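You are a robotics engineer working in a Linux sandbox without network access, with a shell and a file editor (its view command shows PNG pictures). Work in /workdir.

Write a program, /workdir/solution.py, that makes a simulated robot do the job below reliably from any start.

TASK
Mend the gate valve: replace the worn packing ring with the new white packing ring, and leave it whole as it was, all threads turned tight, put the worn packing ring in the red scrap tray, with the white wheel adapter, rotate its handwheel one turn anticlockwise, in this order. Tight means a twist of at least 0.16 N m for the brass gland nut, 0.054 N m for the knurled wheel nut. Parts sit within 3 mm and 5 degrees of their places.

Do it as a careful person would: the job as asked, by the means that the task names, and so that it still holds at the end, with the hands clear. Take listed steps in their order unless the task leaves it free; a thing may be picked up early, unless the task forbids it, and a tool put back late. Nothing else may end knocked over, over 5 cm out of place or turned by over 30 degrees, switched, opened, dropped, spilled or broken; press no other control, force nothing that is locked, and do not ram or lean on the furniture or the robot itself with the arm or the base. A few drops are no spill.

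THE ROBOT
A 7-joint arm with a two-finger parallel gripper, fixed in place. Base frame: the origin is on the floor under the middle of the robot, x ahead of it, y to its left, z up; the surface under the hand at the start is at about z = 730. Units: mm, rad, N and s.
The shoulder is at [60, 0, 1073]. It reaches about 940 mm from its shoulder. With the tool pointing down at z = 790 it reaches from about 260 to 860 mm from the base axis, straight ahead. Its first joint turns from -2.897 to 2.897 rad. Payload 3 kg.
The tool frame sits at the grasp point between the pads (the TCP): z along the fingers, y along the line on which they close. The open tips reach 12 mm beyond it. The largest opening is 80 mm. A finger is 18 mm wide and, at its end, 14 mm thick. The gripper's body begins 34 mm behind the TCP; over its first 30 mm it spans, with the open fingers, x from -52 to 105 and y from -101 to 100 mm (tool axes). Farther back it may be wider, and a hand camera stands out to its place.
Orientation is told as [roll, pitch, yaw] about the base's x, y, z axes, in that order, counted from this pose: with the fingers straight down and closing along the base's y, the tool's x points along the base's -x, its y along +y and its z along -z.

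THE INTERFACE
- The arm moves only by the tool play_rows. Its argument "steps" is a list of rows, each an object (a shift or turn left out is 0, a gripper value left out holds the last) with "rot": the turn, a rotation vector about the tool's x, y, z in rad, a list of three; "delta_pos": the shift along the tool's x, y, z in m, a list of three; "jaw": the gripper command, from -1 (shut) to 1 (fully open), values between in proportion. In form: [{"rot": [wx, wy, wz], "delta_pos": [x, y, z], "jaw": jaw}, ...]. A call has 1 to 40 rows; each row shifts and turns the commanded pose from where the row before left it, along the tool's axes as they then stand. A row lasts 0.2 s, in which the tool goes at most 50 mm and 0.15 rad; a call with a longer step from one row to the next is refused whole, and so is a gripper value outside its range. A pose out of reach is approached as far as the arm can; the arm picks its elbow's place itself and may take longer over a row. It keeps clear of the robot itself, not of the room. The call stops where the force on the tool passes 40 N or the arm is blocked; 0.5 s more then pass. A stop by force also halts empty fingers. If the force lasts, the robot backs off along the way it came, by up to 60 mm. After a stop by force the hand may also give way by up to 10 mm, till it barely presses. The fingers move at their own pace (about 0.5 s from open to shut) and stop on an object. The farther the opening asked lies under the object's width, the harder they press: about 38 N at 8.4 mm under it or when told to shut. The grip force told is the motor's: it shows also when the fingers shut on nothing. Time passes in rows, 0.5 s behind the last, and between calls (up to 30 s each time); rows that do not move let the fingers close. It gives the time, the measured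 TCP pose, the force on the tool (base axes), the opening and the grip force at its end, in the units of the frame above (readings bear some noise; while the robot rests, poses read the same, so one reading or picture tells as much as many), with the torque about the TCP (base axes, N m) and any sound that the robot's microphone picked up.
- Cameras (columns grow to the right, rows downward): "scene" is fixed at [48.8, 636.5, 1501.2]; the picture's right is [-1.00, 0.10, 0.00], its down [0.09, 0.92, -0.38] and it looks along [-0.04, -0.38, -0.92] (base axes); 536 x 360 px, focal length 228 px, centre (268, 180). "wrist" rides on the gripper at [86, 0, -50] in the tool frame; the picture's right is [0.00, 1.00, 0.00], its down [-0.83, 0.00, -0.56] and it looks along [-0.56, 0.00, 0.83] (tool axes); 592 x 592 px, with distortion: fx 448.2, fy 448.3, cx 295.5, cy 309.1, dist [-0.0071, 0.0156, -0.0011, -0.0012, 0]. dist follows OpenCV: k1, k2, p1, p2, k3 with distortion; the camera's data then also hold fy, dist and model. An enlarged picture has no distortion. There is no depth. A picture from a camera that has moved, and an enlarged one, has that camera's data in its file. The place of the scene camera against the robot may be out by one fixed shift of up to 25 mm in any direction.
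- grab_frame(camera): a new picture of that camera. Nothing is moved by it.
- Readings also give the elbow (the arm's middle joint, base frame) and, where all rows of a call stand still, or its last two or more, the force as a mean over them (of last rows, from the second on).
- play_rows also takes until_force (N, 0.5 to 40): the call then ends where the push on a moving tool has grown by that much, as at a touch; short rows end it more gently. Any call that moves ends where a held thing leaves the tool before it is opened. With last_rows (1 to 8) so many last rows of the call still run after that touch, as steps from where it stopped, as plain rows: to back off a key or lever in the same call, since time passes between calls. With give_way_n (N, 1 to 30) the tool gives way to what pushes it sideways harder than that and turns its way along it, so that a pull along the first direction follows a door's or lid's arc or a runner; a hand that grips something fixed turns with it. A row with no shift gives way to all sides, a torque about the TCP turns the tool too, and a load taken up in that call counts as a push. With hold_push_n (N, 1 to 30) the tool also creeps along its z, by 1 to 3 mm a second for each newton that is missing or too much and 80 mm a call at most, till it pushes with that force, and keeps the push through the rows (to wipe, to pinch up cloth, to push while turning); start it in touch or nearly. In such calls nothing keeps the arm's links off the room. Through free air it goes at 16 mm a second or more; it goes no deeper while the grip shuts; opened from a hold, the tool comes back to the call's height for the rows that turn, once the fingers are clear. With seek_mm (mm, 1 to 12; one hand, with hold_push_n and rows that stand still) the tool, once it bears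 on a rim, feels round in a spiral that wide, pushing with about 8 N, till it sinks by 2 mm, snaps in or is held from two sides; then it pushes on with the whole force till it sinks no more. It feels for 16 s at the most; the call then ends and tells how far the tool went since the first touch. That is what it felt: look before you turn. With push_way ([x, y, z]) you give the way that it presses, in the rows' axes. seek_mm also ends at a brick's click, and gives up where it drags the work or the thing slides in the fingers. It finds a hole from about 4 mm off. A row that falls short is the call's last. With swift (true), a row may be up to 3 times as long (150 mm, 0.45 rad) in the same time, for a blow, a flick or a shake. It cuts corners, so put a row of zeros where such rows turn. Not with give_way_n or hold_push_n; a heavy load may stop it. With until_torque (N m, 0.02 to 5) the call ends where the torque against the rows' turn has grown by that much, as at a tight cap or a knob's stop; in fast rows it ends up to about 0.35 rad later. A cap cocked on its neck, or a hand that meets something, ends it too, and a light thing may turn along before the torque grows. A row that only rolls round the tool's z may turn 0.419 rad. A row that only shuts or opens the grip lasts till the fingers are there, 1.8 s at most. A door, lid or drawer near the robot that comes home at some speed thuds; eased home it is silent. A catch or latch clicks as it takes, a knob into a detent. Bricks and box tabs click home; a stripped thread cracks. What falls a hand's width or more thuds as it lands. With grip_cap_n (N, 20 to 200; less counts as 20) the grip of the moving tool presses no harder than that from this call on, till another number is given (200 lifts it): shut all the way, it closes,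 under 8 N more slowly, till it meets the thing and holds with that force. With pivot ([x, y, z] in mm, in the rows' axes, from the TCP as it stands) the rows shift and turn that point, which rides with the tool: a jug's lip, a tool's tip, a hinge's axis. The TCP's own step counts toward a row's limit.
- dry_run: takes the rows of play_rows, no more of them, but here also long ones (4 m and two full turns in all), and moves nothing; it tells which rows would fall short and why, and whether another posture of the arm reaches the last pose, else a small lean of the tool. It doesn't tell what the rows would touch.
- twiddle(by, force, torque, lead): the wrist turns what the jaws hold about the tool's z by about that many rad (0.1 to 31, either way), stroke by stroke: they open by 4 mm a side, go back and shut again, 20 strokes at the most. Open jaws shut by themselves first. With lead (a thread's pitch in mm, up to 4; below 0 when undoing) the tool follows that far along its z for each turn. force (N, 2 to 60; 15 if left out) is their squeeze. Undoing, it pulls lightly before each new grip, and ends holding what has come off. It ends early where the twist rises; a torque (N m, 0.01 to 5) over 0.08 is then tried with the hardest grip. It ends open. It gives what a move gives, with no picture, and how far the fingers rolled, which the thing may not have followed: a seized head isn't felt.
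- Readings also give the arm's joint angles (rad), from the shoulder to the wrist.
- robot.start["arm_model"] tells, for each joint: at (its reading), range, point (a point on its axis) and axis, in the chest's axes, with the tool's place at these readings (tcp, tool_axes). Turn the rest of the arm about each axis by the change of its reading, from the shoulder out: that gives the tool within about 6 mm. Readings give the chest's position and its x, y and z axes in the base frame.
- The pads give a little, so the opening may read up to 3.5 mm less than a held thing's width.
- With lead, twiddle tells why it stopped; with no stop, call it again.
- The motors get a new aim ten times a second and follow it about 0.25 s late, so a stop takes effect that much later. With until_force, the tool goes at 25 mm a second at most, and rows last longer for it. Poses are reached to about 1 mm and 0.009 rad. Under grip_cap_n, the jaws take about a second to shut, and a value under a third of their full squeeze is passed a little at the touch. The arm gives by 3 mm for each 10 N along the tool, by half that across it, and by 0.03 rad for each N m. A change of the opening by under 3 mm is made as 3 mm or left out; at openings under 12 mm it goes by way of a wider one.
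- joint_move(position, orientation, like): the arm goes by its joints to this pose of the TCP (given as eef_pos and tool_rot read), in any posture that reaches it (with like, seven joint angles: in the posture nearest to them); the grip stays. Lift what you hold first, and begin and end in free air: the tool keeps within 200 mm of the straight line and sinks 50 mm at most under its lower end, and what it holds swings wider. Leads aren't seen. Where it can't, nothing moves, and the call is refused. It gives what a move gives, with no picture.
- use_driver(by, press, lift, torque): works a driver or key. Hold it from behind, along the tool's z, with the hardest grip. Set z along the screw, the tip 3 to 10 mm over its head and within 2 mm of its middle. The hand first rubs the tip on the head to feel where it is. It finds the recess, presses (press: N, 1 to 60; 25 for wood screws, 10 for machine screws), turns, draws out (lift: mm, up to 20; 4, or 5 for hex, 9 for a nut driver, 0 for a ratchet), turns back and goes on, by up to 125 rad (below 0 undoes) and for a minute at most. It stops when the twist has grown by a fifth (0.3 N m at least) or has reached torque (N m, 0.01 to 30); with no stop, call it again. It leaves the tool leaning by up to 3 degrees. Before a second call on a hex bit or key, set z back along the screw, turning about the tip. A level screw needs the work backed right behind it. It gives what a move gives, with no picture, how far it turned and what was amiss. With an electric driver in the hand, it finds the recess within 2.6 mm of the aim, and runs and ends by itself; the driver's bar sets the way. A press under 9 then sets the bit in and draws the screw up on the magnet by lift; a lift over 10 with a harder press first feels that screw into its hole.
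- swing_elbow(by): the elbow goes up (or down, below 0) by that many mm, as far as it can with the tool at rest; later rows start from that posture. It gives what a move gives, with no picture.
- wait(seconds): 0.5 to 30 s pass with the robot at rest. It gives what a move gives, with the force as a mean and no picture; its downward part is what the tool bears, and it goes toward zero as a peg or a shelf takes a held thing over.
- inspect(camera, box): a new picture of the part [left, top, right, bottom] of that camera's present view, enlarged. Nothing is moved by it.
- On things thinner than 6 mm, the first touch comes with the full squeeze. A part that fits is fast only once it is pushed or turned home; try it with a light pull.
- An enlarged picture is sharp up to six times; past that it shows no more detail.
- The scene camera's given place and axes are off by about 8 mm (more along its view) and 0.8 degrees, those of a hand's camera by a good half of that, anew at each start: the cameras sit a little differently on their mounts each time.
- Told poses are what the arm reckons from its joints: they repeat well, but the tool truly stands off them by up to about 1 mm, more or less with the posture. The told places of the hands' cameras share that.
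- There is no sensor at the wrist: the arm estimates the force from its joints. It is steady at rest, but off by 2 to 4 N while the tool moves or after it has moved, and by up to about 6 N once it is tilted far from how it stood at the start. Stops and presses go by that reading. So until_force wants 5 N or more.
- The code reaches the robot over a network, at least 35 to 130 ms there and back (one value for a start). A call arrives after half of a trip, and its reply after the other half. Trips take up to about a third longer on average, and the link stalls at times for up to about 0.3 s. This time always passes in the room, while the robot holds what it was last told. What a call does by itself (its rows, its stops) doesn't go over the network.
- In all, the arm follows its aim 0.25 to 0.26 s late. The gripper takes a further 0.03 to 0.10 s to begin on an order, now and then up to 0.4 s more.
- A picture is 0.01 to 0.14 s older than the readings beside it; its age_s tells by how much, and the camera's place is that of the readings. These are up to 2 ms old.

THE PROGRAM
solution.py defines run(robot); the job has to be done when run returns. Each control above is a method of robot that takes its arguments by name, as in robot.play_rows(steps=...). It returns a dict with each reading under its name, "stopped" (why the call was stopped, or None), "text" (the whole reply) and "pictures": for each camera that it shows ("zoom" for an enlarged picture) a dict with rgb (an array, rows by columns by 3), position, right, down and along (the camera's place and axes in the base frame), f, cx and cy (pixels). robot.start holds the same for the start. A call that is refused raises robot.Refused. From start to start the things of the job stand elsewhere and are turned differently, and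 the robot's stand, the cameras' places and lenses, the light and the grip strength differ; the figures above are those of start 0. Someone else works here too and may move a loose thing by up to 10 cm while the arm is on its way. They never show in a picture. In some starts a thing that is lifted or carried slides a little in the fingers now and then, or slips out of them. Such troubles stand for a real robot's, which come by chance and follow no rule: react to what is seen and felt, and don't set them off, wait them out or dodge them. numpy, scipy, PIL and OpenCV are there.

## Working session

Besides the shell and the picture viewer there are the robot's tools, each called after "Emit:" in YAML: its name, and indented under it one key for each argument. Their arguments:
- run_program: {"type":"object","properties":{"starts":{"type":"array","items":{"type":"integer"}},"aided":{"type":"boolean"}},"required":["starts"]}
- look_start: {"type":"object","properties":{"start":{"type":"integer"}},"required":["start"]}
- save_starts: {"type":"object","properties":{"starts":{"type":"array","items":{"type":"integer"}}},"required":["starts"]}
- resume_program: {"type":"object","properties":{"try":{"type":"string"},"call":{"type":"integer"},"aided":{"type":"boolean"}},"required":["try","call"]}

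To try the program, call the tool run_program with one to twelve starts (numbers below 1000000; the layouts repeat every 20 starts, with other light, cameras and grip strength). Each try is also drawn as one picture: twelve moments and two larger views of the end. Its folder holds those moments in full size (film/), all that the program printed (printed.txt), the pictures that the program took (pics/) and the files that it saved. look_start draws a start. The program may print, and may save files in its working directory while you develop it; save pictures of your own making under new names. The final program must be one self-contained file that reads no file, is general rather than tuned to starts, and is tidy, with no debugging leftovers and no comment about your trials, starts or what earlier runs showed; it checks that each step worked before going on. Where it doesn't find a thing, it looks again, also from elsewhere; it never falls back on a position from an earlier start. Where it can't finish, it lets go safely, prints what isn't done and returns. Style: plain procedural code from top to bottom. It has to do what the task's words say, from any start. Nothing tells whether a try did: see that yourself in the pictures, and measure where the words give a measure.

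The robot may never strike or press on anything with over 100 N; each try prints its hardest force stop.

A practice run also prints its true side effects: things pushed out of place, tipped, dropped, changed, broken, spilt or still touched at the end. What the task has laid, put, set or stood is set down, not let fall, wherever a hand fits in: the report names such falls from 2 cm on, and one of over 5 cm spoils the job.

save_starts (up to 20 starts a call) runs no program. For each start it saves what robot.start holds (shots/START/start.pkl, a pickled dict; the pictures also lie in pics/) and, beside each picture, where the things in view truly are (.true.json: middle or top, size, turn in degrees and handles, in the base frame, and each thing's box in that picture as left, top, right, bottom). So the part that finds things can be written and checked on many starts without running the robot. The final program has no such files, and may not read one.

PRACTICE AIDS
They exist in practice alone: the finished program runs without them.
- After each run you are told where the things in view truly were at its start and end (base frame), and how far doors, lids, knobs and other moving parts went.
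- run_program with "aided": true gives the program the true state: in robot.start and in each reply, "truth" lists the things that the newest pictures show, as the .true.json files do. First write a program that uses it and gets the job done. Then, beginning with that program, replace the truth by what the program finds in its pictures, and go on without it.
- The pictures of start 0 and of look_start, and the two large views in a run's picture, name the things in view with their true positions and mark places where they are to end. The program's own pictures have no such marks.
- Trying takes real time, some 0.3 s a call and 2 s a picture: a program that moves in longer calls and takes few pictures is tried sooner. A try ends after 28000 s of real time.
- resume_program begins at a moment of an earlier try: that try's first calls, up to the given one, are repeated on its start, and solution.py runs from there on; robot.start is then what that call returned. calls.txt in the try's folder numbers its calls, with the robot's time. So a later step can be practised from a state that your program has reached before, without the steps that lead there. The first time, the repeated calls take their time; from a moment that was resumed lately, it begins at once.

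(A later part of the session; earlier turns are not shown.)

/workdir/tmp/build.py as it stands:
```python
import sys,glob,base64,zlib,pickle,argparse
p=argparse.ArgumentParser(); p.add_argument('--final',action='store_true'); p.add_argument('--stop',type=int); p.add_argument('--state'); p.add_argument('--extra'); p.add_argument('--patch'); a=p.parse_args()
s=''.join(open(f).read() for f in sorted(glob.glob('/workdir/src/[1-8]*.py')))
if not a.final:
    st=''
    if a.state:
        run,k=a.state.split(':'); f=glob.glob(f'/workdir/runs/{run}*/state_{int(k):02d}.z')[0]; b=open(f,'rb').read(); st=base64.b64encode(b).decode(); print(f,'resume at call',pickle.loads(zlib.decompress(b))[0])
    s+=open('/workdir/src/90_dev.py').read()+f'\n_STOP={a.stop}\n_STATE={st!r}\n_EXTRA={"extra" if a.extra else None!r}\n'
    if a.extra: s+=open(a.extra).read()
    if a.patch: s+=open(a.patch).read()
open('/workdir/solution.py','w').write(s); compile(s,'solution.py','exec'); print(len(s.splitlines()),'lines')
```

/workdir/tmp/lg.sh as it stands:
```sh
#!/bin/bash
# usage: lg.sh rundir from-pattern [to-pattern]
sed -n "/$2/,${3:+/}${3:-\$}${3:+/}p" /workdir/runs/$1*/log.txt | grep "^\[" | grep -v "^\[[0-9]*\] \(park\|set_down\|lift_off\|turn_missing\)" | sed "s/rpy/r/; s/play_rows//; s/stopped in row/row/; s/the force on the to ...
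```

View /workdir/tmp/a.png

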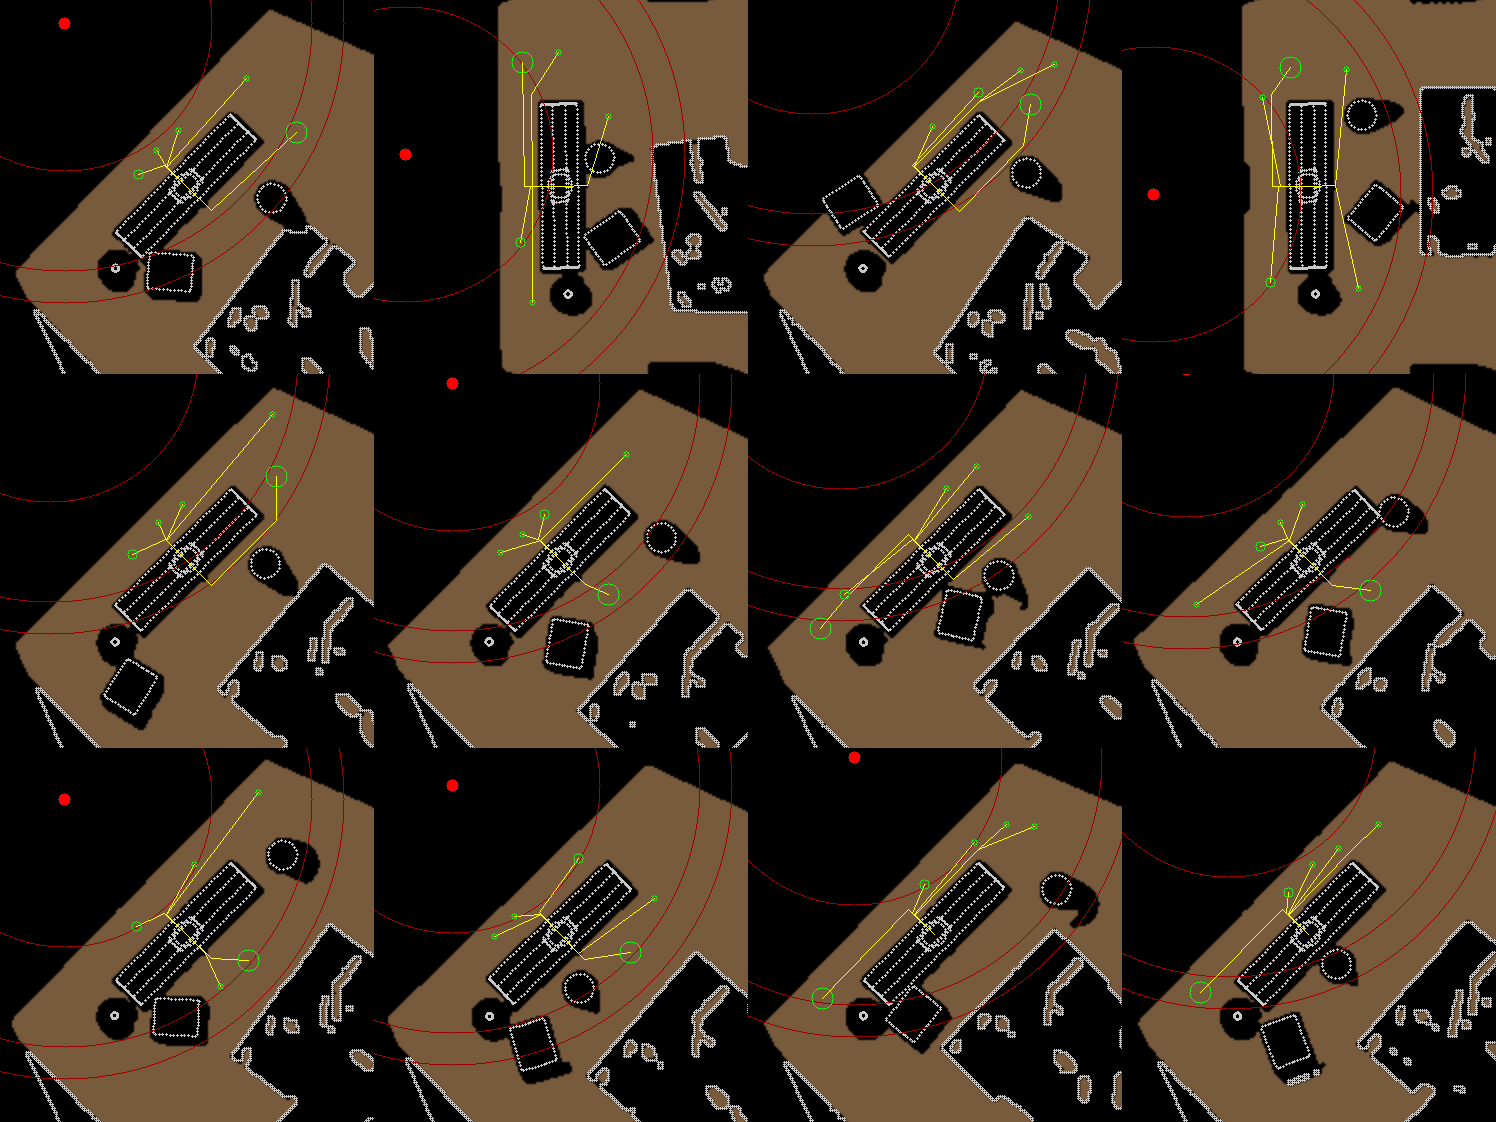

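```bash
cd /workdir && python3 tmp/build.py
```

```text
1383 lines
```

Emit:
run_program:
  starts: [32,33,34,35,37,38,39,48,21,29,31,42]
  aided: true

```text
start 32: the program ran to its end; ended at 1055 s after 763 calls; force stops 0; side effects: none; picture: runs/032_start32/film.png
truly, at the start (base frame, mm): brass gland nut middle [293.0, 548.0, 824.0], turned -45.0 degrees; red practice handwheel middle [293.0, 548.0, 855.0], turned -45.0 degrees; knurled wheel nut middle [293.0, 548.0, 866.0], turned -45.0 degrees; red scrap tray top [356.0, 655.0, 734.0], turned 52.0 degrees; white wheel adapter middle [474.0, 516.0, 760.0], turned 101.0 degrees
truly, at the end (base frame, mm): brass gland nut middle [293.0, 548.0, 824.0], turned 143.0 degrees; red practice handwheel middle [293.0, 548.0, 855.0], turned -45.0 degrees; knurled wheel nut middle [293.0, 548.0, 866.0], turned 0.0 degrees; red scrap tray top [356.0, 656.0, 734.0], turned 52.0 degrees; white wheel adapter middle [473.0, 518.0, 760.0], turned 101.0 degrees; brass valve stem middle [293.0, 548.0, 839.0], turned to 359.2 degrees (shut 0.0, open 1440.0); red scrap tray middle [356.0, 656.0, 743.0], turned 52.0 degrees; leaflet middle [478.0, 840.0, 863.0], turned -54.0 degrees
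truly, parts that move: brass valve stem turns from 0 (shut) to 1440 (open) degrees: -0 at the start, -0 to 359.2 on the way, 359.2 at the end
DONE sim 1054.7 calls 763 real 1587

start 33: the program ran to its end; ended at 1016 s after 733 calls; force stops 1, the hardest at 40 N; side effects: none; picture: runs/032_start33/film.png
truly, at the start (base frame, mm): white packing ring middle [258.0, 612.0, 748.0], turned -45.0 degrees; brass gland nut middle [435.0, 407.0, 824.0], turned -45.0 degrees; red practice handwheel middle [435.0, 407.0, 855.0], turned -45.0 degrees; knurled wheel nut middle [435.0, 407.0, 866.0], turned -45.0 degrees; red scrap tray top [461.0, 558.0, 734.0], turned 88.0 degrees; white wheel adapter middle [638.0, 347.0, 760.0], turned -142.0 degrees
truly, at the end (base frame, mm): brass gland nut middle [435.0, 407.0, 824.0], turned 180.0 degrees; red practice handwheel middle [435.0, 407.0, 855.0], turned -45.0 degrees; knurled wheel nut middle [435.0, 407.0, 866.0], turned -79.0 degrees; worn packing ring middle [473.0, 575.0, 738.0], turned -101.0 degrees; red scrap tray top [461.0, 558.0, 734.0], turned 88.0 degrees; white wheel adapter middle [639.0, 348.0, 760.0], turned -141.0 degrees; brass valve stem middle [435.0, 407.0, 839.0], turned to 359.9 degrees (shut 0.0, open 1440.0); red scrap tray middle [461.0, 558.0, 743.0], turned 88.0 degrees; leaflet middle [653.0, 656.0, 863.0], turned -43.0 degrees
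truly, parts that move: brass valve stem turns from 0 (shut) to 1440 (open) degrees: -0 at the start, -0 to 359.9 on the way, 359.9 at the end
Trouble with 'take the wheel nut off': the wheel nut slipped out of the fingers.
Trouble with 'put the worn packing ring in the scrap tray': the worn packing ring slipped out of the fingers.
DONE sim 1015.5 calls 733 real 1462

start 34: the program ran to its end; ended at 1029 s after 755 calls; force stops 1, the hardest at 40 N; side effects: none; picture: runs/032_start34/film.png
truly, at the start (base frame, mm): red practice handwheel middle [364.0, 407.0, 855.0], turned -45.0 degrees; knurled wheel nut middle [364.0, 407.0, 866.0], turned -45.0 degrees; red scrap tray top [342.0, 583.0, 734.0], turned -127.0 degrees; white wheel adapter middle [613.0, 257.0, 760.0], turned 145.0 degrees
truly, at the end (base frame, mm): brass gland nut middle [364.0, 407.0, 824.0], turned 5.0 degrees; red practice handwheel middle [364.0, 407.0, 855.0], turned -45.0 degrees; knurled wheel nut middle [364.0, 407.0, 866.0], turned -1.0 degrees; worn packing ring middle [341.0, 583.0, 738.0], turned 146.0 degrees; red scrap tray top [342.0, 583.0, 734.0], turned -127.0 degrees; brass valve stem middle [364.0, 407.0, 839.0], turned to 359.9 degrees (shut 0.0, open 1440.0); red scrap tray middle [342.0, 583.0, 743.0], turned -127.0 degrees; leaflet middle [554.0, 704.0, 863.0], turned -40.0 degrees
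truly, parts that move: brass valve stem turns from 0 (shut) to 1440 (open) degrees: -0 at the start, -0 to 359.9 on the way, 359.9 at the end; blue kit box inner wall turns from 90 (shut) to 0 (open) degrees: 0 at the start, 0 to 0 on the way, 0 at the end
DONE sim 1029.1 calls 755 real 1543

start 35: the program ran to its end; ended at 1043 s after 752 calls; force stops 0; side effects: none; picture: runs/032_start35/film.png
truly, at the start (base frame, mm): white packing ring middle [152.0, 718.0, 748.0], turned -45.0 degrees; brass gland nut middle [329.0, 513.0, 824.0], turned -45.0 degrees; red practice handwheel middle [329.0, 513.0, 855.0], turned -45.0 degrees; knurled wheel nut middle [329.0, 513.0, 866.0], turned -45.0 degrees; red scrap tray top [371.0, 683.0, 734.0], turned -89.0 degrees; white wheel adapter middle [660.0, 367.0, 760.0], turned 160.0 degrees
truly, at the end (base frame, mm): brass gland nut middle [329.0, 513.0, 824.0], turned 140.0 degrees; red practice handwheel middle [329.0, 513.0, 855.0], turned -46.0 degrees; knurled wheel nut middle [329.0, 513.0, 866.0], turned -21.0 degrees; worn packing ring middle [371.0, 683.0, 738.0], turned -16.0 degrees; red scrap tray top [371.0, 683.0, 734.0], turned -89.0 degrees; brass valve stem middle [329.0, 513.0, 839.0], turned to 359.3 degrees (shut 0.0, open 1440.0); red scrap tray middle [371.0, 683.0, 743.0], turned -89.0 degrees; leaflet middle [534.0, 832.0, 863.0], turned -47.0 degrees
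truly, parts that move: brass valve stem turns from 0 (shut) to 1440 (open) degrees: -0 at the start, -0 to 359.3 on the way, 359.3 at the end; blue kit box inner wall turns from 90 (shut) to 0 (open) degrees: 0 at the start, 0 to 0 on the way, 0 at the end; blue kit box wall top turns from 90 (shut) to 0 (open) degrees: 0 at the start, 0 to 0 on the way, 0 at the end; blue kit box front wall turns from 90 (shut) to 0 (open) degrees: -0 at the start, -0 to -0 on the way, -0 at the end; blue kit box right front ear turns from 90 (shut) to 0 (open) degrees: 0 at the start, 0 to 0 on the way, 0 at the end
DONE sim 1043.2 calls 752 real 1537

start 37: the program ran to its end; ended at 1184 s after 800 calls; force stops 0; side effects: none; picture: runs/032_start37/film.png
truly, at the start (base frame, mm): white packing ring middle [152.0, 576.0, 748.0], turned -45.0 degrees; brass gland nut middle [329.0, 371.0, 824.0], turned -45.0 degrees; red practice handwheel middle [329.0, 371.0, 855.0], turned -45.0 degrees; knurled wheel nut middle [329.0, 371.0, 866.0], turned -45.0 degrees; red scrap tray top [376.0, 513.0, 734.0], turned -147.0 degrees; white wheel adapter middle [752.0, 231.0, 760.0], turned -163.0 degrees
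truly, at the end (base frame, mm): brass gland nut middle [329.0, 371.0, 824.0], turned -3.0 degrees; red practice handwheel middle [329.0, 371.0, 855.0], turned -40.0 degrees; knurled wheel nut middle [329.0, 371.0, 866.0], turned -11.0 degrees; worn packing ring middle [391.0, 523.0, 738.0], turned -146.0 degrees; red scrap tray top [376.0, 513.0, 734.0], turned -147.0 degrees; white wheel adapter middle [754.0, 231.0, 760.0], turned -163.0 degrees; brass valve stem middle [329.0, 371.0, 839.0], turned to 365.0 degrees (shut 0.0, open 1440.0); red scrap tray middle [376.0, 513.0, 743.0], turned -147.0 degrees; leaflet middle [596.0, 591.0, 863.0], turned -46.0 degrees
truly, parts that move: brass valve stem turns from 0 (shut) to 1440 (open) degrees: -0 at the start, -0 to 365 on the way, 365 at the end
Trouble with 'put the gland nut on': the gland nut slipped out of the fingers.
DONE sim 1183.4 calls 800 real 1794

start 38: the program ran to its end; ended at 1077 s after 778 calls; force stops 0; side effects: none; picture: runs/032_start38/film.png
truly, at the start (base frame, mm): white packing ring middle [46.0, 682.0, 748.0], turned -45.0 degrees; brass gland nut middle [223.0, 477.0, 824.0], turned -45.0 degrees; red practice handwheel middle [223.0, 477.0, 855.0], turned -45.0 degrees; knurled wheel nut middle [223.0, 477.0, 866.0], turned -45.0 degrees; red scrap tray top [262.0, 613.0, 734.0], turned 20.0 degrees; white wheel adapter middle [387.0, 505.0, 760.0], turned 88.0 degrees
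truly, at the end (base frame, mm): brass gland nut middle [223.0, 477.0, 824.0], turned 135.0 degrees; red practice handwheel middle [223.0, 477.0, 855.0], turned -45.0 degrees; knurled wheel nut middle [223.0, 477.0, 866.0], turned -16.0 degrees; red scrap tray top [262.0, 613.0, 734.0], turned 20.0 degrees; white wheel adapter middle [387.0, 506.0, 760.0], turned 88.0 degrees; brass valve stem middle [223.0, 477.0, 839.0], turned to 360.0 degrees (shut 0.0, open 1440.0); red scrap tray middle [262.0, 613.0, 743.0], turned 20.0 degrees; leaflet middle [466.0, 710.0, 863.0], turned -50.0 degrees
truly, parts that move: brass valve stem turns from 0 (shut) to 1440 (open) degrees: -0 at the start, -0 to 360 on the way, 360 at the end
Trouble with 'take the gland ring off': the gland ring slipped out of the fingers.
Trouble with 'put the handwheel on': the handwheel slipped out of the fingers.
Trouble with 'put the handwheel on': the handwheel slipped out of the fingers.
DONE sim 1077.0 calls 778 real 1593

start 39: the program ran to its end; ended at 1021 s after 713 calls; force stops 0; side effects: none; picture: runs/032_start39/film.png
truly, at the start (base frame, mm): white packing ring middle [187.0, 612.0, 748.0], turned -45.0 degrees; brass gland nut middle [364.0, 407.0, 824.0], turned -45.0 degrees; red practice handwheel middle [364.0, 407.0, 855.0], turned -45.0 degrees; knurled wheel nut middle [364.0, 407.0, 866.0], turned -45.0 degrees; red scrap tray top [423.0, 552.0, 734.0], turned -62.0 degrees; white wheel adapter middle [513.0, 419.0, 760.0], turned 135.0 degrees
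truly, at the end (base frame, mm): brass gland nut middle [364.0, 407.0, 824.0], turned 7.0 degrees; red practice handwheel middle [364.0, 407.0, 855.0], turned -46.0 degrees; knurled wheel nut middle [364.0, 407.0, 866.0], turned -1.0 degrees; worn packing ring middle [423.0, 552.0, 738.0], turned 170.0 degrees; red scrap tray top [423.0, 552.0, 734.0], turned -62.0 degrees; white wheel adapter middle [515.0, 417.0, 760.0], turned 135.0 degrees; brass valve stem middle [364.0, 407.0, 839.0], turned to 358.9 degrees (shut 0.0, open 1440.0); red scrap tray middle [423.0, 552.0, 743.0], turned -62.0 degrees; leaflet middle [553.0, 751.0, 863.0], turned -47.0 degrees
truly, parts that move: brass valve stem turns from 0 (shut) to 1440 (open) degrees: -0 at the start, -0 to 358.9 on the way, 358.9 at the end; blue kit box inner wall turns from 90 (shut) to 0 (open) degrees: 0 at the start, 0 to 0 on the way, 0 at the end
Trouble with 'take the handwheel off': the handwheel slipped out of the fingers.
DONE sim 1020.6 calls 713 real 1509

start 48: the program ran to its end; ended at 950 s after 692 calls; force stops 1, the hardest at 40 N; side effects: none; picture: runs/032_start48/film.png
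truly, at the start (base frame, mm): white packing ring middle [187.0, 612.0, 748.0], turned -45.0 degrees; brass gland nut middle [364.0, 407.0, 824.0], turned -45.0 degrees; red practice handwheel middle [364.0, 407.0, 855.0], turned -45.0 degrees; knurled wheel nut middle [364.0, 407.0, 866.0], turned -45.0 degrees; red scrap tray top [393.0, 606.0, 734.0], turned -10.0 degrees; white wheel adapter middle [534.0, 508.0, 760.0], turned 17.0 degrees; brass valve stem middle [364.0, 407.0, 839.0], turned to -0.0 degrees (shut 0.0, open 1440.0); red scrap tray middle [393.0, 606.0, 743.0], turned -10.0 degrees; leaflet middle [632.0, 661.0, 863.0], turned -48.0 degrees
truly, at the end (base frame, mm): brass gland nut middle [364.0, 407.0, 824.0], turned -175.0 degrees; red practice handwheel middle [364.0, 407.0, 855.0], turned -46.0 degrees; knurled wheel nut middle [364.0, 407.0, 866.0], turned -179.0 degrees; worn packing ring middle [392.0, 606.0, 738.0], turned -171.0 degrees; red scrap tray top [393.0, 606.0, 734.0], turned -10.0 degrees; white wheel adapter middle [535.0, 508.0, 760.0], turned 17.0 degrees; brass valve stem middle [364.0, 407.0, 839.0], turned to 358.9 degrees (shut 0.0, open 1440.0); red scrap tray middle [393.0, 606.0, 743.0], turned -10.0 degrees; leaflet middle [632.0, 661.0, 863.0], turned -48.0 degrees
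truly, parts that move: brass valve stem turns from 0 (shut) to 1440 (open) degrees: -0 at the start, -0 to 358.9 on the way, 358.9 at the end
DONE sim 949.6 calls 692 real 1466

start 21: the program ran to its end; ended at 1011 s after 697 calls; force stops 0; side effects: none; picture: runs/032_start21/film.png
truly, at the start (base frame, mm): white packing ring middle [465.0, 350.0, 748.0], turned -90.0 degrees; brass gland nut middle [445.0, 80.0, 824.0], turned -90.0 degrees; red practice handwheel middle [445.0, 80.0, 855.0], turned -90.0 degrees; knurled wheel nut middle [445.0, 80.0, 866.0], turned -90.0 degrees; red scrap tray top [576.0, 210.0, 734.0], turned 145.0 degrees; white wheel adapter middle [545.0, 11.0, 760.0], turned 108.0 degrees; brass valve stem middle [445.0, 80.0, 839.0], turned to -0.0 degrees (shut 0.0, open 1440.0); red scrap tray middle [576.0, 210.0, 743.0], turned 145.0 degrees; leaflet middle [787.0, 172.0, 863.0], turned -98.0 degrees
truly, at the end (base frame, mm): brass gland nut middle [445.0, 80.0, 824.0], turned -95.0 degrees; red practice handwheel middle [445.0, 80.0, 855.0], turned -90.0 degrees; knurled wheel nut middle [445.0, 80.0, 866.0], turned -51.0 degrees; worn packing ring middle [576.0, 210.0, 738.0], turned 98.0 degrees; red scrap tray top [576.0, 210.0, 734.0], turned 145.0 degrees; white wheel adapter middle [545.0, 12.0, 760.0], turned 108.0 degrees; brass valve stem middle [445.0, 80.0, 839.0], turned to 360.2 degrees (shut 0.0, open 1440.0); red scrap tray middle [576.0, 210.0, 743.0], turned 145.0 degrees; leaflet middle [787.0, 172.0, 863.0], turned -98.0 degrees
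truly, parts that move: brass valve stem turns from 0 (shut) to 1440 (open) degrees: -0 at the start, -0 to 360.2 on the way, 360.2 at the end; blue kit box inner wall turns from 90 (shut) to 0 (open) degrees: 0 at the start, 0 to 0 on the way, 0 at the end; blue kit box wall top turns from 90 (shut) to 0 (open) degrees: 0 at the start, 0 to 0 on the way, 0 at the end
Trouble with 'take the gland nut off': the gland nut slipped out of the fingers.
DONE sim 1011.3 calls 697 real 1444

start 29: the program ran to its end; ended at 960 s after 691 calls; force stops 0; side effects: none; picture: runs/032_start29/film.png
truly, at the start (base frame, mm): white packing ring middle [187.0, 541.0, 748.0], turned -45.0 degrees; brass gland nut middle [364.0, 336.0, 824.0], turned -45.0 degrees; red practice handwheel middle [364.0, 336.0, 855.0], turned -45.0 degrees; knurled wheel nut middle [364.0, 336.0, 866.0], turned -45.0 degrees; red scrap tray top [341.0, 548.0, 734.0], turned 3.0 degrees; white wheel adapter middle [607.0, 140.0, 760.0], turned 6.0 degrees; red scrap tray middle [341.0, 548.0, 743.0], turned 3.0 degrees
truly, at the end (base frame, mm): white packing ring middle [262.0, 680.0, 737.0], turned 12.0 degrees; brass gland nut middle [234.0, 316.0, 743.0], turned -177.0 degrees; red practice handwheel middle [514.0, 406.0, 735.0], turned -78.0 degrees; red scrap tray top [341.0, 548.0, 734.0], turned 3.0 degrees; white wheel adapter middle [607.0, 140.0, 760.0], turned 6.0 degrees; red scrap tray middle [341.0, 548.0, 743.0], turned 3.0 degrees
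truly, parts that move: brass valve stem turns from 0 (shut) to 1440 (open) degrees: -0 at the start, -0 to 0.1 on the way, 0 at the end; blue kit box inner wall turns from 90 (shut) to 0 (open) degrees: 0 at the start, 0 to 0 on the way, 0 at the end; blue kit box right front ear turns from 90 (shut) to 0 (open) degrees: 0 at the start, 0 to 0 on the way, 0 at the end; blue kit box wall top turns from 90 (shut) to 0 (open) degrees: 0 at the start, 0 to 0 on the way, 0 at the end; blue kit box front wall turns from 90 (shut) to 0 (open) degrees: -0 at the start, -0 to -0 on the way, -0 at the end; blue kit box left front ear turns from 90 (shut) to 0 (open) degrees: 0 at the start, 0 to 0 on the way, 0 at the end
Trouble with 'put the new packing ring on': the new packing ring slipped out of the fingers.
Trouble with 'put the new packing ring on': the new packing ring is nowhere to be seen.
Trouble with 'put the new packing ring on': the new packing ring is nowhere to be seen.
Trouble with 'put the new packing ring on': the new packing ring is nowhere to be seen.
Trouble with 'put the new packing ring on': the new packing ring is nowhere to be seen.
Trouble with 'put the new packing ring on': the new packing ring is nowhere to be seen.
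Trouble with 'put the new packing ring on': the new packing ring is nowhere to be seen.
Trouble with 'put the new packing ring on': the arm fell short of its aim (out of reach).
NOT DONE put the new packing ring on sim 960.0 calls 691 real 1632

start 31: the program ran to its end; ended at 1415 s after 1000 calls; force stops 0; side effects: none; picture: runs/032_start31/film.png
truly, at the start (base frame, mm): white packing ring middle [81.0, 647.0, 748.0], turned -45.0 degrees; brass gland nut middle [258.0, 442.0, 824.0], turned -45.0 degrees; red practice handwheel middle [258.0, 442.0, 855.0], turned -45.0 degrees; knurled wheel nut middle [258.0, 442.0, 866.0], turned -45.0 degrees; red scrap tray top [206.0, 643.0, 734.0], turned 129.0 degrees; white wheel adapter middle [563.0, 330.0, 760.0], turned 152.0 degrees; brass valve stem middle [258.0, 442.0, 839.0], turned to -0.0 degrees (shut 0.0, open 1440.0); red scrap tray middle [206.0, 643.0, 743.0], turned 129.0 degrees
truly, at the end (base frame, mm): red practice handwheel middle [258.0, 442.0, 855.0], turned -45.0 degrees; knurled wheel nut middle [258.0, 442.0, 866.0], turned 6.0 degrees; worn packing ring middle [273.0, 598.0, 734.0], turned -112.0 degrees; red scrap tray top [206.0, 643.0, 734.0], turned 129.0 degrees; white wheel adapter middle [563.0, 330.0, 760.0], turned 152.0 degrees; red scrap tray middle [206.0, 643.0, 743.0], turned 129.0 degrees; leaflet middle [477.0, 636.0, 863.0], turned -46.0 degrees
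truly, parts that move: brass valve stem turns from 0 (shut) to 1440 (open) degrees: -0 at the start, -0 to 0.6 on the way, -0 at the end; blue kit box inner wall turns from 90 (shut) to 0 (open) degrees: 0 at the start, 0 to 0 on the way, 0 at the end; blue kit box wall top turns from 90 (shut) to 0 (open) degrees: 0 at the start, 0 to 0 on the way, 0 at the end; blue kit box right front ear turns from 90 (shut) to 0 (open) degrees: 0 at the start, 0 to 0 on the way, 0 at the end; blue kit box front wall turns from 90 (shut) to 0 (open) degrees: -0 at the start, -0 to -0 on the way, -0 at the end
Trouble with 'put the gland nut on': the gland nut does not go onto the stem.
Trouble with 'put the gland nut on': the gland nut does not go onto the stem.
Trouble with 'put the worn packing ring in the scrap tray': the worn packing ring slipped out of the fingers.
Trouble with 'put the worn packing ring in the scrap tray': the hand met something on its way to the worn packing ring.
Trouble with 'put the worn packing ring in the scrap tray': the hand met something on its way to the worn packing ring.
Trouble with 'put the worn packing ring in the scrap tray': the hand met something on its way to the worn packing ring.
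Trouble with 'put the worn packing ring in the scrap tray': the hand met something on its way to the worn packing ring.
Trouble with 'put the worn packing ring in the scrap tray': the hand met something on its way to the worn packing ring.
Trouble with 'put the worn packing ring in the scrap tray': the hand met something on its way to the worn packing ring.
Trouble with 'put the worn packing ring in the scrap tray': the hand met something on its way to the worn packing ring.
NOT DONE put the worn packing ring in the scrap tray sim 1414.5 calls 1000 real 2130

start 42: the program ran to its end; ended at 1025 s after 716 calls; force stops 0; side effects: none; picture: runs/032_start42/film.png
truly, at the start (base frame, mm): brass gland nut middle [364.0, 548.0, 824.0], turned -45.0 degrees; red practice handwheel middle [364.0, 548.0, 855.0], turned -45.0 degrees; knurled wheel nut middle [364.0, 548.0, 866.0], turned -45.0 degrees; red scrap tray top [155.0, 586.0, 734.0], turned 147.0 degrees; white wheel adapter middle [597.0, 516.0, 760.0], turned 27.0 degrees; red scrap tray middle [155.0, 586.0, 743.0], turned 147.0 degrees
truly, at the end (base frame, mm): brass gland nut middle [364.0, 548.0, 824.0], turned 132.0 degrees; red practice handwheel middle [364.0, 548.0, 855.0], turned -45.0 degrees; knurled wheel nut middle [364.0, 548.0, 866.0], turned -11.0 degrees; red scrap tray top [155.0, 586.0, 734.0], turned 147.0 degrees; white wheel adapter middle [596.0, 516.0, 760.0], turned 27.0 degrees; brass valve stem middle [364.0, 548.0, 839.0], turned to 360.8 degrees (shut 0.0, open 1440.0); red scrap tray middle [155.0, 586.0, 743.0], turned 147.0 degrees; leaflet middle [554.0, 843.0, 863.0], turned -56.0 degrees
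truly, parts that move: brass valve stem turns from 0 (shut) to 1440 (open) degrees: -0 at the start, -0 to 360.8 on the way, 360.8 at the end; blue kit box inner wall turns from 90 (shut) to 0 (open) degrees: 0 at the start, 0 to 0 on the way, 0 at the end; blue kit box wall top turns from 90 (shut) to 0 (open) degrees: 0 at the start, 0 to 0 on the way, 0 at the end; blue kit box front wall turns from 90 (shut) to 0 (open) degrees: -0 at the start, -0 to -0 on the way, -0 at the end; blue kit box right front ear turns from 90 (shut) to 0 (open) degrees: 0 at the start, 0 to 0 on the way, 0 at the end; blue kit box left front ear turns from 90 (shut) to 0 (open) degrees: 0 at the start, 0 to 0 on the way, 0 at the end; blue kit box right side turns from 90 (shut) to 0 (open) degrees: 0 at the start, 0 to 0 on the way, 0 at the end
DONE sim 1025.4 calls 716 real 1542
```

```bash
cd /workdir && W=230 tmp/lg.sh 032_start29 "put the new packing ring on" | head -32; echo; W=230 tmp/lg.sh 032_start31 "STEP put the gland nut on" "STEP put the handwheel" | head -60
```

```text
[332] STEP put the new packing ring on t 407.0 [-0.2 0.4 0.1 2. 0.2 1.3 0.3]
[332] fetch new packing ring
[335] match new score 0.89 [186.43 541.19 751.87] d [-0.52 0.58 -0.93] r [0. 0. 0.] (TRUE, [187.0, 541.0], [744.0, 752.0], -45.0, 0)
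[337] swing_elbow {by: 300} t 416.4 [186.9, 542.2, 777.0] [0.004, -0.006, 1.335] F [0.8, -1.5, -2.1] Tz -0.08 w 34.6 [ 1.2 0.6 0.1 2.2 -0.1 0.4 0.1] stop: 
[338] match new score 0.92 [185.99 540.34 752.03] d [-0.43 -0.85 0.16] r [0. 0. 0.] (TRUE, [187.0, 541.0], [744.0, 752.0], -45.0, 0)
[349] {grip_cap_n: 20} t 427.5 [185.9, 540.7, 757.9] [0.0, -0.005, 1.337] F [-1.9, 0.5, -1.5] Tz 0.02 w 13.8 stop: 
[351] thread_on -0.5043700824188218
[352] {} t 431.8 [236.5, 544.3, 901.5] [0.003, -0.002, 0.918] F [-0.1, 1.8, -0.7] Tz -0.1 w 0.0 thud stop: row 4: the held thing left the tool; the commanded pose is now the measured one
[353] PRINT Trouble with put the new packing ring on: the new packing ring slipped out of the fingers.
[353] recover
[354] fetch new packing ring
[357] match new score 0.03 [231.64 546.51 740.53] d [-4.77 2.58 2.69] r [ 0. 0. -24.] 
[357] search new packing ring
[361] match new score 0.26 [264.49 693.69 727.49] d [ 3.08 13.45 -16.35] r [0. 0. 0.] (TRUE, [262.0, 680.0], [727.0, 747.0], 12.0, 90)
[362] match new score 0.43 [187.75 548.27 729.09] d [ 0.54 8.03 -14.75] r [0. 0. 0.] 
[363] match new score 0.32 [297.36 434.15 757.53] d [-4.66 -1.09 13.69] r [0. 0. 0.] 
[366] match new score 0.29 [256.81 689.47 731.14] d [ -3.2 9.24 -12.7 ] r [0. 0. 0.] (TRUE, [262.0, 680.0], [727.0, 747.0], 12.0, 90)
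[367] match new score 0.43 [177.23 543.83 731. ] d [-12.08 3.6 -12.84] r [0. 0. 0.] 
[368] match new score 0.23 [290.27 428.36 757.15] d [ 2.95 2.92 13.31] r [0. 0. 0.] 
[371] match new score 0.45 [188.39 539.39 730.36] d [ 2.58 -1.55 -13.47] r [0. 0. 0.] 
[372] match new score 0.27 [309.73 426.06 734.22] d [ 5.62 -4.97 -9.62] r [0. 0. 0.] 
[373] match new score 0.34 [174.04 527.94 732.14] d [ 7.83 -7.4 -11.7 ] r [0. 0. 0.] 
[376] match new score 0.22 [566.16 649.34 746.11] d [-0.95 1.31 2.28] r [0. 0. 0.] 
[377] match new score 0.34 [520.57 610.83 750.06] d [-1.74 -3.6 6.22] r [0. 0. 0.] 
[378] match new score 0.22 [564.38 647.47 749.05] d [ 3.57 -9.66 5.21] r [0. 0. 0.] 
[381] match new score 0.31 [477.45 273.08 729.13] d [ 9.64 -0.85 -14.71] r [0. 0. 0.] 
[382] match new score 0.29 [362.25 507.41 739.49] d [ 0.14 1.08 -4.35] r [0. 0. 0.] 
[383] match new score 0.30 [276.27 417.4 736.67] d [ 7.96 15.37 -7.16] r [0. 0. 0.] 
[386] match new score 0.33 [182.75 523.81 735.39] d [-4.57 20.28 -8.44] r [0. 0. 0.] 
[387] match new score 0.36 [263.76 398.83 754.44] d [-4.76 -4.6 10.6 ] r [0. 0. 0.] 
[388] match new score 0.27 [221.48 455.69 727.32] d [ 5.46 10.97 -16.51] r [0. 0. 0.] 
[391] match new score 0.35 [175.14 532.47 731.62] d [ 10.83 -0.76 -12.21] r [0. 0. 0.] 

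[431] STEP put the gland nut on t 526.8 [ 1. 0.1 0.1 2.4 -0. 0.6 0. ]
[431] fetch gland nut
[434] match gland score 0.86 [224.32 328.3 757.81] d [1.29 0.49 1.32] r [0. 0. 3.3] (TRUE, [224.0, 328.0], [730.0, 756.0], -27.0, 0)
[436] match gland score 0.03 [227.85 328.07 757.4 ] d [ 3.26 -0.71 0.9 ] r [0. 0. 8.] 
[436] search gland nut
[442] match gland score 0.88 [220.85 256.36 756.47] d [ 0.22 1.12 -6.02] r [0. 0. 2.1] (TRUE, [220.0, 255.0], [730.0, 756.0], -28.0, 0)
[445] match gland score 0.90 [220.59 255.83 756.55] d [-0.25 -0.53 0.05] r [0. 0. 2.3] (TRUE, [220.0, 255.0], [730.0, 756.0], -28.0, 0)
[447] match gland score 0.85 [219.98 254.98 757.08] d [-0.62 -0.86 0.59] r [0. 0. 2.1] (TRUE, [220.0, 255.0], [730.0, 756.0], -28.0, 0)
[458] {grip_cap_n: 200} t 558.5 [220.6, 255.6, 758.9] [0.002, -0.003, 1.082] F [-2.9, 0.0, -1.9] Tz -0.03 w 23.2 stop: 
[460] thread_on 0.10263397191998522
[468] match gland HELD score 0.88 [256.99 441.89 901.45] d [-0.02 -0.53 0.36] r [-0.2 -0. 6.3] (TRUE, [257.0, 442.0], [874.0, 901.0], -24.0, 0)
[474] {until_force: 8} t 579.0 [257.6, 442.9, 856.7] [0.0, 0.0, 1.148] F [-1.5, -0.5, 0.3] Tz 0.11 w 23.6 stop: row 26: F
[476] {hold_push_n: 7, seek_mm: 2.5} t 584.3 [258.6, 443.4, 844.1] [0.0, -0.002, 1.148] F [-2.0, -1.1, 1.0] Tz 0.01 w 23.6 stop: row 8: it sank and bears again, 
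[479] {hold_push_n: 7, seek_mm: 2.5} t 591.2 [258.2, 442.8, 844.2] [0.0, -0.016, 1.148] F [-3.3, -0.1, 1.1] Tz 0.05 w 23.6 stop: row 8: it sank and bears again, 
[482] {hold_push_n: 7, seek_mm: 2.5} t 603.5 [258.1, 442.7, 844.3] [-0.004, -0.016, 1.15] F [-1.5, -1.0, 0.5] Tz -0.03 w 23.6 stop: row 8: it sank and bears again, 
[491] match gland HELD score 0.90 [257.34 441.79 900. ] d [-0.46 -1.13 0.06] r [ 1. -0.5 5.8] (TRUE, [258.0, 442.0], [873.0, 900.0], -25.0, 1)
[497] {until_force: 8} t 623.4 [259.6, 444.3, 857.0] [-0.003, -0.016, 1.141] F [-2.5, -2.0, -0.5] Tz 0.21 w 23.6 stop: row 26: F
[499] {hold_push_n: 7, seek_mm: 2.5} t 629.1 [259.4, 442.7, 856.9] [-0.002, -0.024, 1.141] F [-3.5, 1.4, -1.7] Tz 0.08 w 23.6 stop: row 8: it sank and bears again, 
[502] {hold_push_n: 7, seek_mm: 2.5} t 635.5 [258.5, 443.4, 844.0] [-0.002, -0.016, 1.14] F [-3.1, -0.5, -0.7] Tz 0.22 w 23.6 stop: row 8: it sank and bears again, 
[505] {hold_push_n: 7, seek_mm: 2.5} t 642.2 [258.3, 442.6, 844.2] [0.0, -0.026, 1.14] F [-1.3, -0.4, 0.1] Tz 0.03 w 23.6 stop: row 8: it sank and bears again, 
[514] match gland HELD score 0.88 [257.89 443.35 900.08] d [ 0.04 0.15 -0. ] r [ 0.8 -0.2 5.7] (TRUE, [258.0, 444.0], [873.0, 900.0], -25.0, 1)
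[520] {until_force: 8} t 662.5 [257.2, 443.1, 856.6] [0.0, -0.026, 1.141] F [-2.9, -1.2, 0.6] Tz 0.11 w 23.6 stop: row 27: F
[522] {hold_push_n: 7, seek_mm: 2.5} t 668.2 [257.6, 442.4, 856.7] [0.0, -0.035, 1.145] F [-2.1, 0.0, -2.3] Tz -0.01 w 23.6 stop: row 8: it sank and bears again, 
[525] {hold_push_n: 7, seek_mm: 2.5} t 674.0 [258.3, 443.2, 844.2] [0.0, -0.024, 1.143] F [-3.6, 0.3, 0.1] Tz 0.07 w 23.6 stop: row 8: it sank and bears again, 
[528] {hold_push_n: 7, seek_mm: 2.5} t 680.8 [258.3, 442.4, 844.3] [0.002, -0.037, 1.145] F [-2.3, -0.3, -1.2] Tz 0.03 w 23.6 stop: row 8: it sank and bears again, 
[531] PRINT Trouble with put the gland nut on: the gland nut does not go onto the stem.
[531] recover
[541] match gland HELD score 0.89 [222.83 327.81 788.32] d [-0.02 -0.09 0.06] r [ 1.2 -0.5 3.5] (TRUE, [223.0, 329.0], [761.0, 788.0], -27.0, 1)
[548] {until_force: 6} t 703.9 [223.7, 328.9, 759.3] [-0.002, -0.036, 1.107] F [-2.2, -0.4, -1.5] Tz 0.07 w 23.6 stop: row 10: F
[552] fetch gland nut
[555] match gland score 0.86 [223.9 328.79 757.68] d [0.98 1.48 1.19] r [0. 0. 3.7] (TRUE, [224.0, 329.0], [730.0, 756.0], -26.0, 0)
[557] match gland score 0.87 [223.3 327.89 757.52] d [-0.85 -1.35 1.03] r [0. 0. 3.3] (TRUE, [224.0, 329.0], [730.0, 756.0], -26.0, 0)
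[568] {grip_cap_n: 200} t 724.6 [223.3, 329.1, 758.9] [0.002, 0.002, 1.107] F [-3.1, -1.9, -1.0] Tz -0.05 w 23.6 stop: 
[570] thread_on 0.10263397191998506
[576] match gland HELD score 0.89 [257.28 441.97 900.61] d [-0.79 -0.28 0.32] r [0.2 0.1 6.8] (TRUE, [257.0, 443.0], [873.0, 900.0], -24.0, 0)
[582] {until_force: 8} t 743.2 [258.2, 442.9, 856.8] [0.004, 0.0, 1.154] F [-2.4, -1.1, -0.8] Tz 0.14 w 23.6 stop: row 27: F
[584] {hold_push_n: 7, seek_mm: 2.5} t 749.0 [257.9, 442.2, 844.1] [0.004, 0.0, 1.154] F [-1.3, -1.6, 0.5] Tz 0.04 w 23.6 stop: row 8: it sank and bears again, 
[587] {hold_push_n: 7, seek_mm: 2.5} t 756.1 [258.1, 441.5, 844.2] [0.007, -0.007, 1.155] F [-3.7, -0.3, -0.7] Tz 0.15 w 23.6 stop: row 8: it sank and bears again, 
[590] {hold_push_n: 7, seek_mm: 2.5} t 764.1 [257.4, 441.8, 844.2] [0.0, -0.014, 1.152] F [-1.7, 0.2, -1.6] Tz 0.04 w 23.6 stop: row 8: it sank and bears again, 
[599] match gland HELD score 0.88 [258.16 442.81 899.9 ] d [-0.03 0.02 0.09] r [ 0.5 -0.5 6.1] (TRUE, [258.0, 443.0], [873.0, 900.0], -24.0, 1)
[605] {until_force: 8} t 784.2 [258.3, 443.1, 856.6] [0.0, -0.014, 1.144] F [-1.4, -1.2, 0.2] Tz 0.19 w 23.6 stop: row 27: F
[607] {hold_push_n: 7, seek_mm: 2.5} t 790.9 [258.0, 442.1, 844.2] [0.0, -0.011, 1.135] F [-1.9, -0.5, 0.1] Tz 0.11 w 23.6 stop: row 8: it sank and bears again, 
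[610] {hold_push_n: 7, seek_mm: 2.5} t 797.6 [258.0, 441.2, 844.2] [0.0, -0.024, 1.133] F [-2.6, -0.4, 1.3] Tz -0.05 w 23.6 stop: row 8: it sank and bears again, 
[613] {hold_push_n: 7, seek_mm: 2.5} t 814.4 [258.3, 441.6, 844.0] [0.002, -0.005, 1.141] F [-3.0, 0.2, -0.4] Tz 0.01 w 23.6 stop: row 8: it sank and bears again, 
[622] match gland HELD score 0.88 [257.69 442.52 900.61] d [0.04 0.02 0.01] r [ 0.4 -0.1 6.1] (TRUE, [258.0, 443.0], [874.0, 900.0], -24.0, 0)
[628] {until_force: 8} t 834.5 [258.5, 442.9, 856.8] [0.002, -0.005, 1.14] F [-2.3, -1.0, -0.4] Tz 0.18 w 23.6 stop: row 27: F
[630] {hold_push_n: 7, seek_mm: 2.5} t 839.9 [258.2, 442.2, 844.0] [0.002, -0.003, 1.142] F [-1.7, -1.3, -1.1] Tz 0.1 w 23.6 stop: row 8: it sank and bears again, 
[633] {hold_push_n: 7, seek_mm: 2.5} t 846.7 [257.7, 441.6, 844.3] [0.002, -0.014, 1.141] F [-2.3, 0.9, -0.4] Tz 0.14 w 23.6 stop: row 8: it sank and bears again, 
[636] {hold_push_n: 7, seek_mm: 2.5} t 856.3 [257.9, 441.6, 844.3] [-0.005, -0.007, 1.143] F [-3.4, -0.7, -1.8] Tz 0.01 w 23.6 stop: row 8: it sank and bears again, 
[639] PRINT Trouble with put the gland nut on: the gland nut does not go onto the stem.
[639] recover
[649] match gland HELD score 0.88 [223.05 327.17 788.17] d [-0.04 -0.15 0.06] r [ 0.7 -0.3 4. ] (TRUE, [223.0, 328.0], [761.0, 788.0], -27.0, 1)
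[655] {until_force: 6} t 878.9 [224.1, 327.7, 759.0] [-0.004, -0.005, 1.105] F [-1.8, -1.8, -1.1] Tz 0.23 w 23.6 stop: row 11: F
[659] fetch gland nut
[662] match gland score 0.85 [224.19 327.59 757.78] d [0.34 0.41 1.29] r [0. 0. 3.5] (TRUE, [224.0, 328.0], [730.0, 756.0], -27.0, 0)
[664] match gland score 0.87 [223.8 326.84 757.78] d [-0.66 -1.23 1.29] r [0. 0. 3.5] (TRUE, [224.0, 328.0], [730.0, 756.0], -27.0, 0)
[675] {grip_cap_n: 200} t 899.5 [224.3, 327.4, 758.1] [-0.001, 0.0, 1.112] F [-2.3, -0.5, -1.3] Tz 0.09 w 23.6 stop: 
[677] thread_on 0.10263397191998491
[681] match gland HELD score 0.89 [257.55 441.39 901.04] d [-0.23 -0.75 0.54] r [0.1 0. 6.5] (TRUE, [258.0, 442.0], [874.0, 900.0], -24.0, 0)
[691] match gland score 0.81 [257.94 441.93 842.25] d [-0. -0.39 2.76] r [0. 0. 5.5] (TRUE, [258.0, 442.0], [815.0, 841.0], -24.0, 0)
```

```bash
cd /workdir && W=230 tmp/lg.sh 032_start31 "STEP put the worn" | head -30; echo;  W=230 tmp/lg.sh 032_start37 "STEP turn the" | head -60
```

```text
[866] STEP put the worn packing ring in the scrap tray t 1262.7 [ 0.8 0.1 0.4 2.4 -0.1 0.6 0. ]
[868] match tray score 0.90 [205.24 644.35 752.52] d [-2.16 1.79 -3.98] r [ 0. 0. 128.8] (TRUE, [206.0, 643.0], [730.0, 756.0], 129.0, 0)
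[868] fetch worn packing ring
[870] match worn score 0.89 [503.08 172.8 738.61] d [-0.01 0.13 0.12] r [ 0. 0. -73.1] (TRUE, [503.0, 173.0], [730.0, 738.0], -121.0, 0)
[872] match worn score 0.88 [502.6 172.73 739.06] d [-0.53 -0.09 0.56] r [ 0. 0. -73.1] (TRUE, [503.0, 173.0], [730.0, 738.0], -121.0, 0)
[880] {grip_cap_n: 20} t 1280.4 [503.5, 172.4, 744.5] [-0.002, -0.001, 0.373] F [-2.0, -0.5, -1.1] Tz 0.09 w 14.3 stop: 
[883] {} t 1289.1 [252.7, 613.5, 955.8] [-0.005, 0.005, 1.265] F [-2.5, -1.1, -0.6] Tz 0.02 w 0.9 thud stop: row 26: the held thing left the tool; the commanded pose is now the measured one
[884] PRINT Trouble with put the worn packing ring in the scrap tray: the worn packing ring slipped out of the fingers.
[884] recover
[887] match tray score 0.92 [206.8 643.95 755. ] d [ 1.86 0.85 -1.5 ] r [ 0. 0. 128.9] (TRUE, [206.0, 643.0], [730.0, 756.0], 129.0, 0)
[887] fetch worn packing ring
[890] match worn score 0.12 [257.16 603.06 740.75] d [ 5.1 -10.42 2.25] r [ 0. 0. -22.] (TRUE, [273.0, 598.0], [730.0, 738.0], -112.0, 0)
[890] search worn packing ring
[894] match worn score 0.92 [273.78 599.26 739.43] d [ 0.92 2.08 -5.06] r [0. 0. 0.] (TRUE, [273.0, 598.0], [730.0, 738.0], -112.0, 0)
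[897] match worn score 0.92 [273.56 598.96 738.68] d [-0.4 -0.6 0.19] r [0. 0. 0.] (TRUE, [273.0, 598.0], [730.0, 738.0], -112.0, 0)
[899] match worn score 0.89 [272.76 598.74 739.22] d [-0.86 -0.25 0.73] r [0. 0. 0.] (TRUE, [273.0, 598.0], [730.0, 738.0], -112.0, 0)
[905] {until_force: 8} t 1312.8 [274.1, 599.0, 769.0] [0.002, 0.0, 0.438] F [-2.9, -0.6, -0.3] Tz -0.06 w 34.7 stop: row 4: F
[905] PRINT Trouble with put the worn packing ring in the scrap tray: the hand met something on its way to the worn packing ring.
[905] recover
[910] match tray score 0.92 [206.81 643.98 754.7 ] d [ 0.15 0.5 -1.79] r [ 0. 0. 128.8] (TRUE, [206.0, 643.0], [730.0, 756.0], 129.0, 0)
[910] fetch worn packing ring
[913] match worn score 0.92 [273.51 598.93 738.79] d [ 0.1 -0.09 0.29] r [0. 0. 0.] (TRUE, [273.0, 598.0], [730.0, 738.0], -112.0, 0)
[915] match worn score 0.89 [272.83 598.78 739.15] d [-0.79 -0.2 0.66] r [0. 0. 0.] (TRUE, [273.0, 598.0], [730.0, 738.0], -112.0, 0)
[921] {until_force: 8} t 1329.5 [273.4, 599.2, 768.9] [-0.002, 0.003, 0.445] F [-2.3, -1.4, -0.3] Tz 0.1 w 34.7 stop: row 3: F
[921] PRINT Trouble with put the worn packing ring in the scrap tray: the hand met something on its way to the worn packing ring.
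[921] recover
[926] match tray score 0.91 [206.81 643.94 755.24] d [ 0.14 0.52 -1.26] r [ 0. 0. 128.9] (TRUE, [206.0, 643.0], [730.0, 756.0], 129.0, 0)
[926] fetch worn packing ring
[929] match worn score 0.92 [273.43 598.81 739.17] d [ 0.01 -0.23 0.68] r [0. 0. 0.] (TRUE, [273.0, 598.0], [730.0, 738.0], -112.0, 0)
[931] match worn score 0.89 [273.16 598.81 739.03] d [-0.48 -0.16 0.54] r [0. 0. 0.] (TRUE, [273.0, 598.0], [730.0, 738.0], -112.0, 0)

[701] STEP turn the handwheel t 1027.0 [ 0.5 0.3 0.5 2. -0.2 0.9 0.1]
[703] match crown score 0.80 [329.92 371.58 859.1 ] d [ 0.74 0.51 -0.88] r [ 0. 0. 15.2] (TRUE, [329.0, 371.0], [850.0, 861.0], -45.0, 0) 
[703] missing deg 359.5242266643619
[703] fetch wheel adapter
[706] match adapter score 0.92 [752.47 229.83 791.91] d [-1.37 -0.6 0.93] r [ 0. 0. 16.6] (TRUE, [752.0, 231.0], [730.0, 790.0], -163.0, 0)
[708] match adapter score 0.89 [752.24 229.81 792.26] d [-0.72 -0.14 1.28] r [ 0. 0. 16.6] (TRUE, [752.0, 231.0], [730.0, 790.0], -163.0, 0)
[719] {grip_cap_n: 200} t 1046.3 [753.4, 230.1, 778.4] [-0.002, 0.004, 0.284] F [-0.9, 0.4, 0.3] Tz 0.15 w 13.7 stop: 
[721] thread_on 0.2658809735043183
[728] match adapter HELD score 0.74 [326.92 370.92 938.87] d [-1.64 -0.17 0.78] r [ 0.1 -0. 15.1] (TRUE, [327.0, 371.0], [877.0, 937.0], -165.0, 0)
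[734] match adapter HELD score 0.73 [329.95 370.62 938.7 ] d [ 0.12 -0.2 -0.07] r [ 0.3 0. 15. ] (TRUE, [330.0, 371.0], [877.0, 937.0], -165.0, 0)
[740] {until_force: 8} t 1069.7 [330.5, 372.4, 909.0] [0.005, 0.003, 0.272] F [-0.8, 1.2, 2.4] Tz 0.04 w 13.7 stop: row 11: F
[742] {hold_push_n: 7, seek_mm: 2.5} t 1074.6 [329.9, 372.3, 896.3] [0.0, 0.002, 0.272] F [-0.6, 0.7, 1.3] Tz 0.05 w 13.7 stop: row 8: it sank and bears again, 
[745] {hold_push_n: 7, seek_mm: 2.5} t 1081.7 [331.1, 370.4, 896.2] [0.003, 0.003, 0.275] F [0.3, 0.9, 0.9] Tz 0.11 w 13.7 stop: row 8: it sank and bears again, 
[748] {hold_push_n: 7, seek_mm: 2.5} t 1101.1 [329.6, 369.7, 896.3] [0.004, -0.005, 0.286] F [2.2, 9.0, 5.0] Tz -0.02 w 13.7 stop: 
[750] stroke 3.141592653589793
[762] {grip_cap_n: 200} t 1126.5 [330.0, 369.9, 896.1] [0.0, -0.004, 0.48] F [0.2, 1.1, 0.9] Tz 0.12 w 13.7 stop: 
[762] stroke 3.1316771886000025
[775] {grip_cap_n: 200} t 1150.4 [330.3, 369.7, 896.7] [0.002, -0.002, 0.468] F [-1.1, 2.4, 0.9] Tz 0.11 w 13.7 stop: 
[775] stroke 0.00944988074491171
[778] put_back wheel adapter
[782] swing_elbow {by: 300} t 1162.6 [755.6, 229.4, 810.8] [0.002, -0.007, 0.318] F [0.8, 0.9, -1.1] Tz -0.12 w 13.7 [ 0.1 0.9 0.3 1.4 -0.3 0.9 0.1] stop: 
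[786] match adapter HELD score 0.76 [753.51 229.63 822.76] d [-0.12 -0.8 -0.14] r [ 0.4 -0.9 18. ] (TRUE, [754.0, 231.0], [760.0, 822.0], -162.0, 1)
[793] {until_force: 6} t 1174.6 [755.2, 231.2, 779.3] [0.002, -0.007, 0.3] F [0.6, 0.5, 1.5] Tz -0.01 w 13.7 stop: row 13: F
[798] match adapter score 0.92 [754.21 231.05 791.97] d [0.41 0.4 0.99] r [ 0. 0. 17.] (TRUE, [754.0, 231.0], [730.0, 790.0], -163.0, 0)
[800] match crown score 0.81 [329.31 371.69 859.55] d [ 0.13 0.62 -0.44] r [ 0. 0. 19.8] (TRUE, [329.0, 371.0], [850.0, 861.0], -40.0, 0) (STEM, 365.0)
[800] missing deg -5.067081364476631
[800] PRINT DONE sim 1183.4 calls 800 real 1794
[800] {: 1289, grab_frame: 31, inspect: 156, swing_elbow: 11, wait: 55, twiddle: 190}
```

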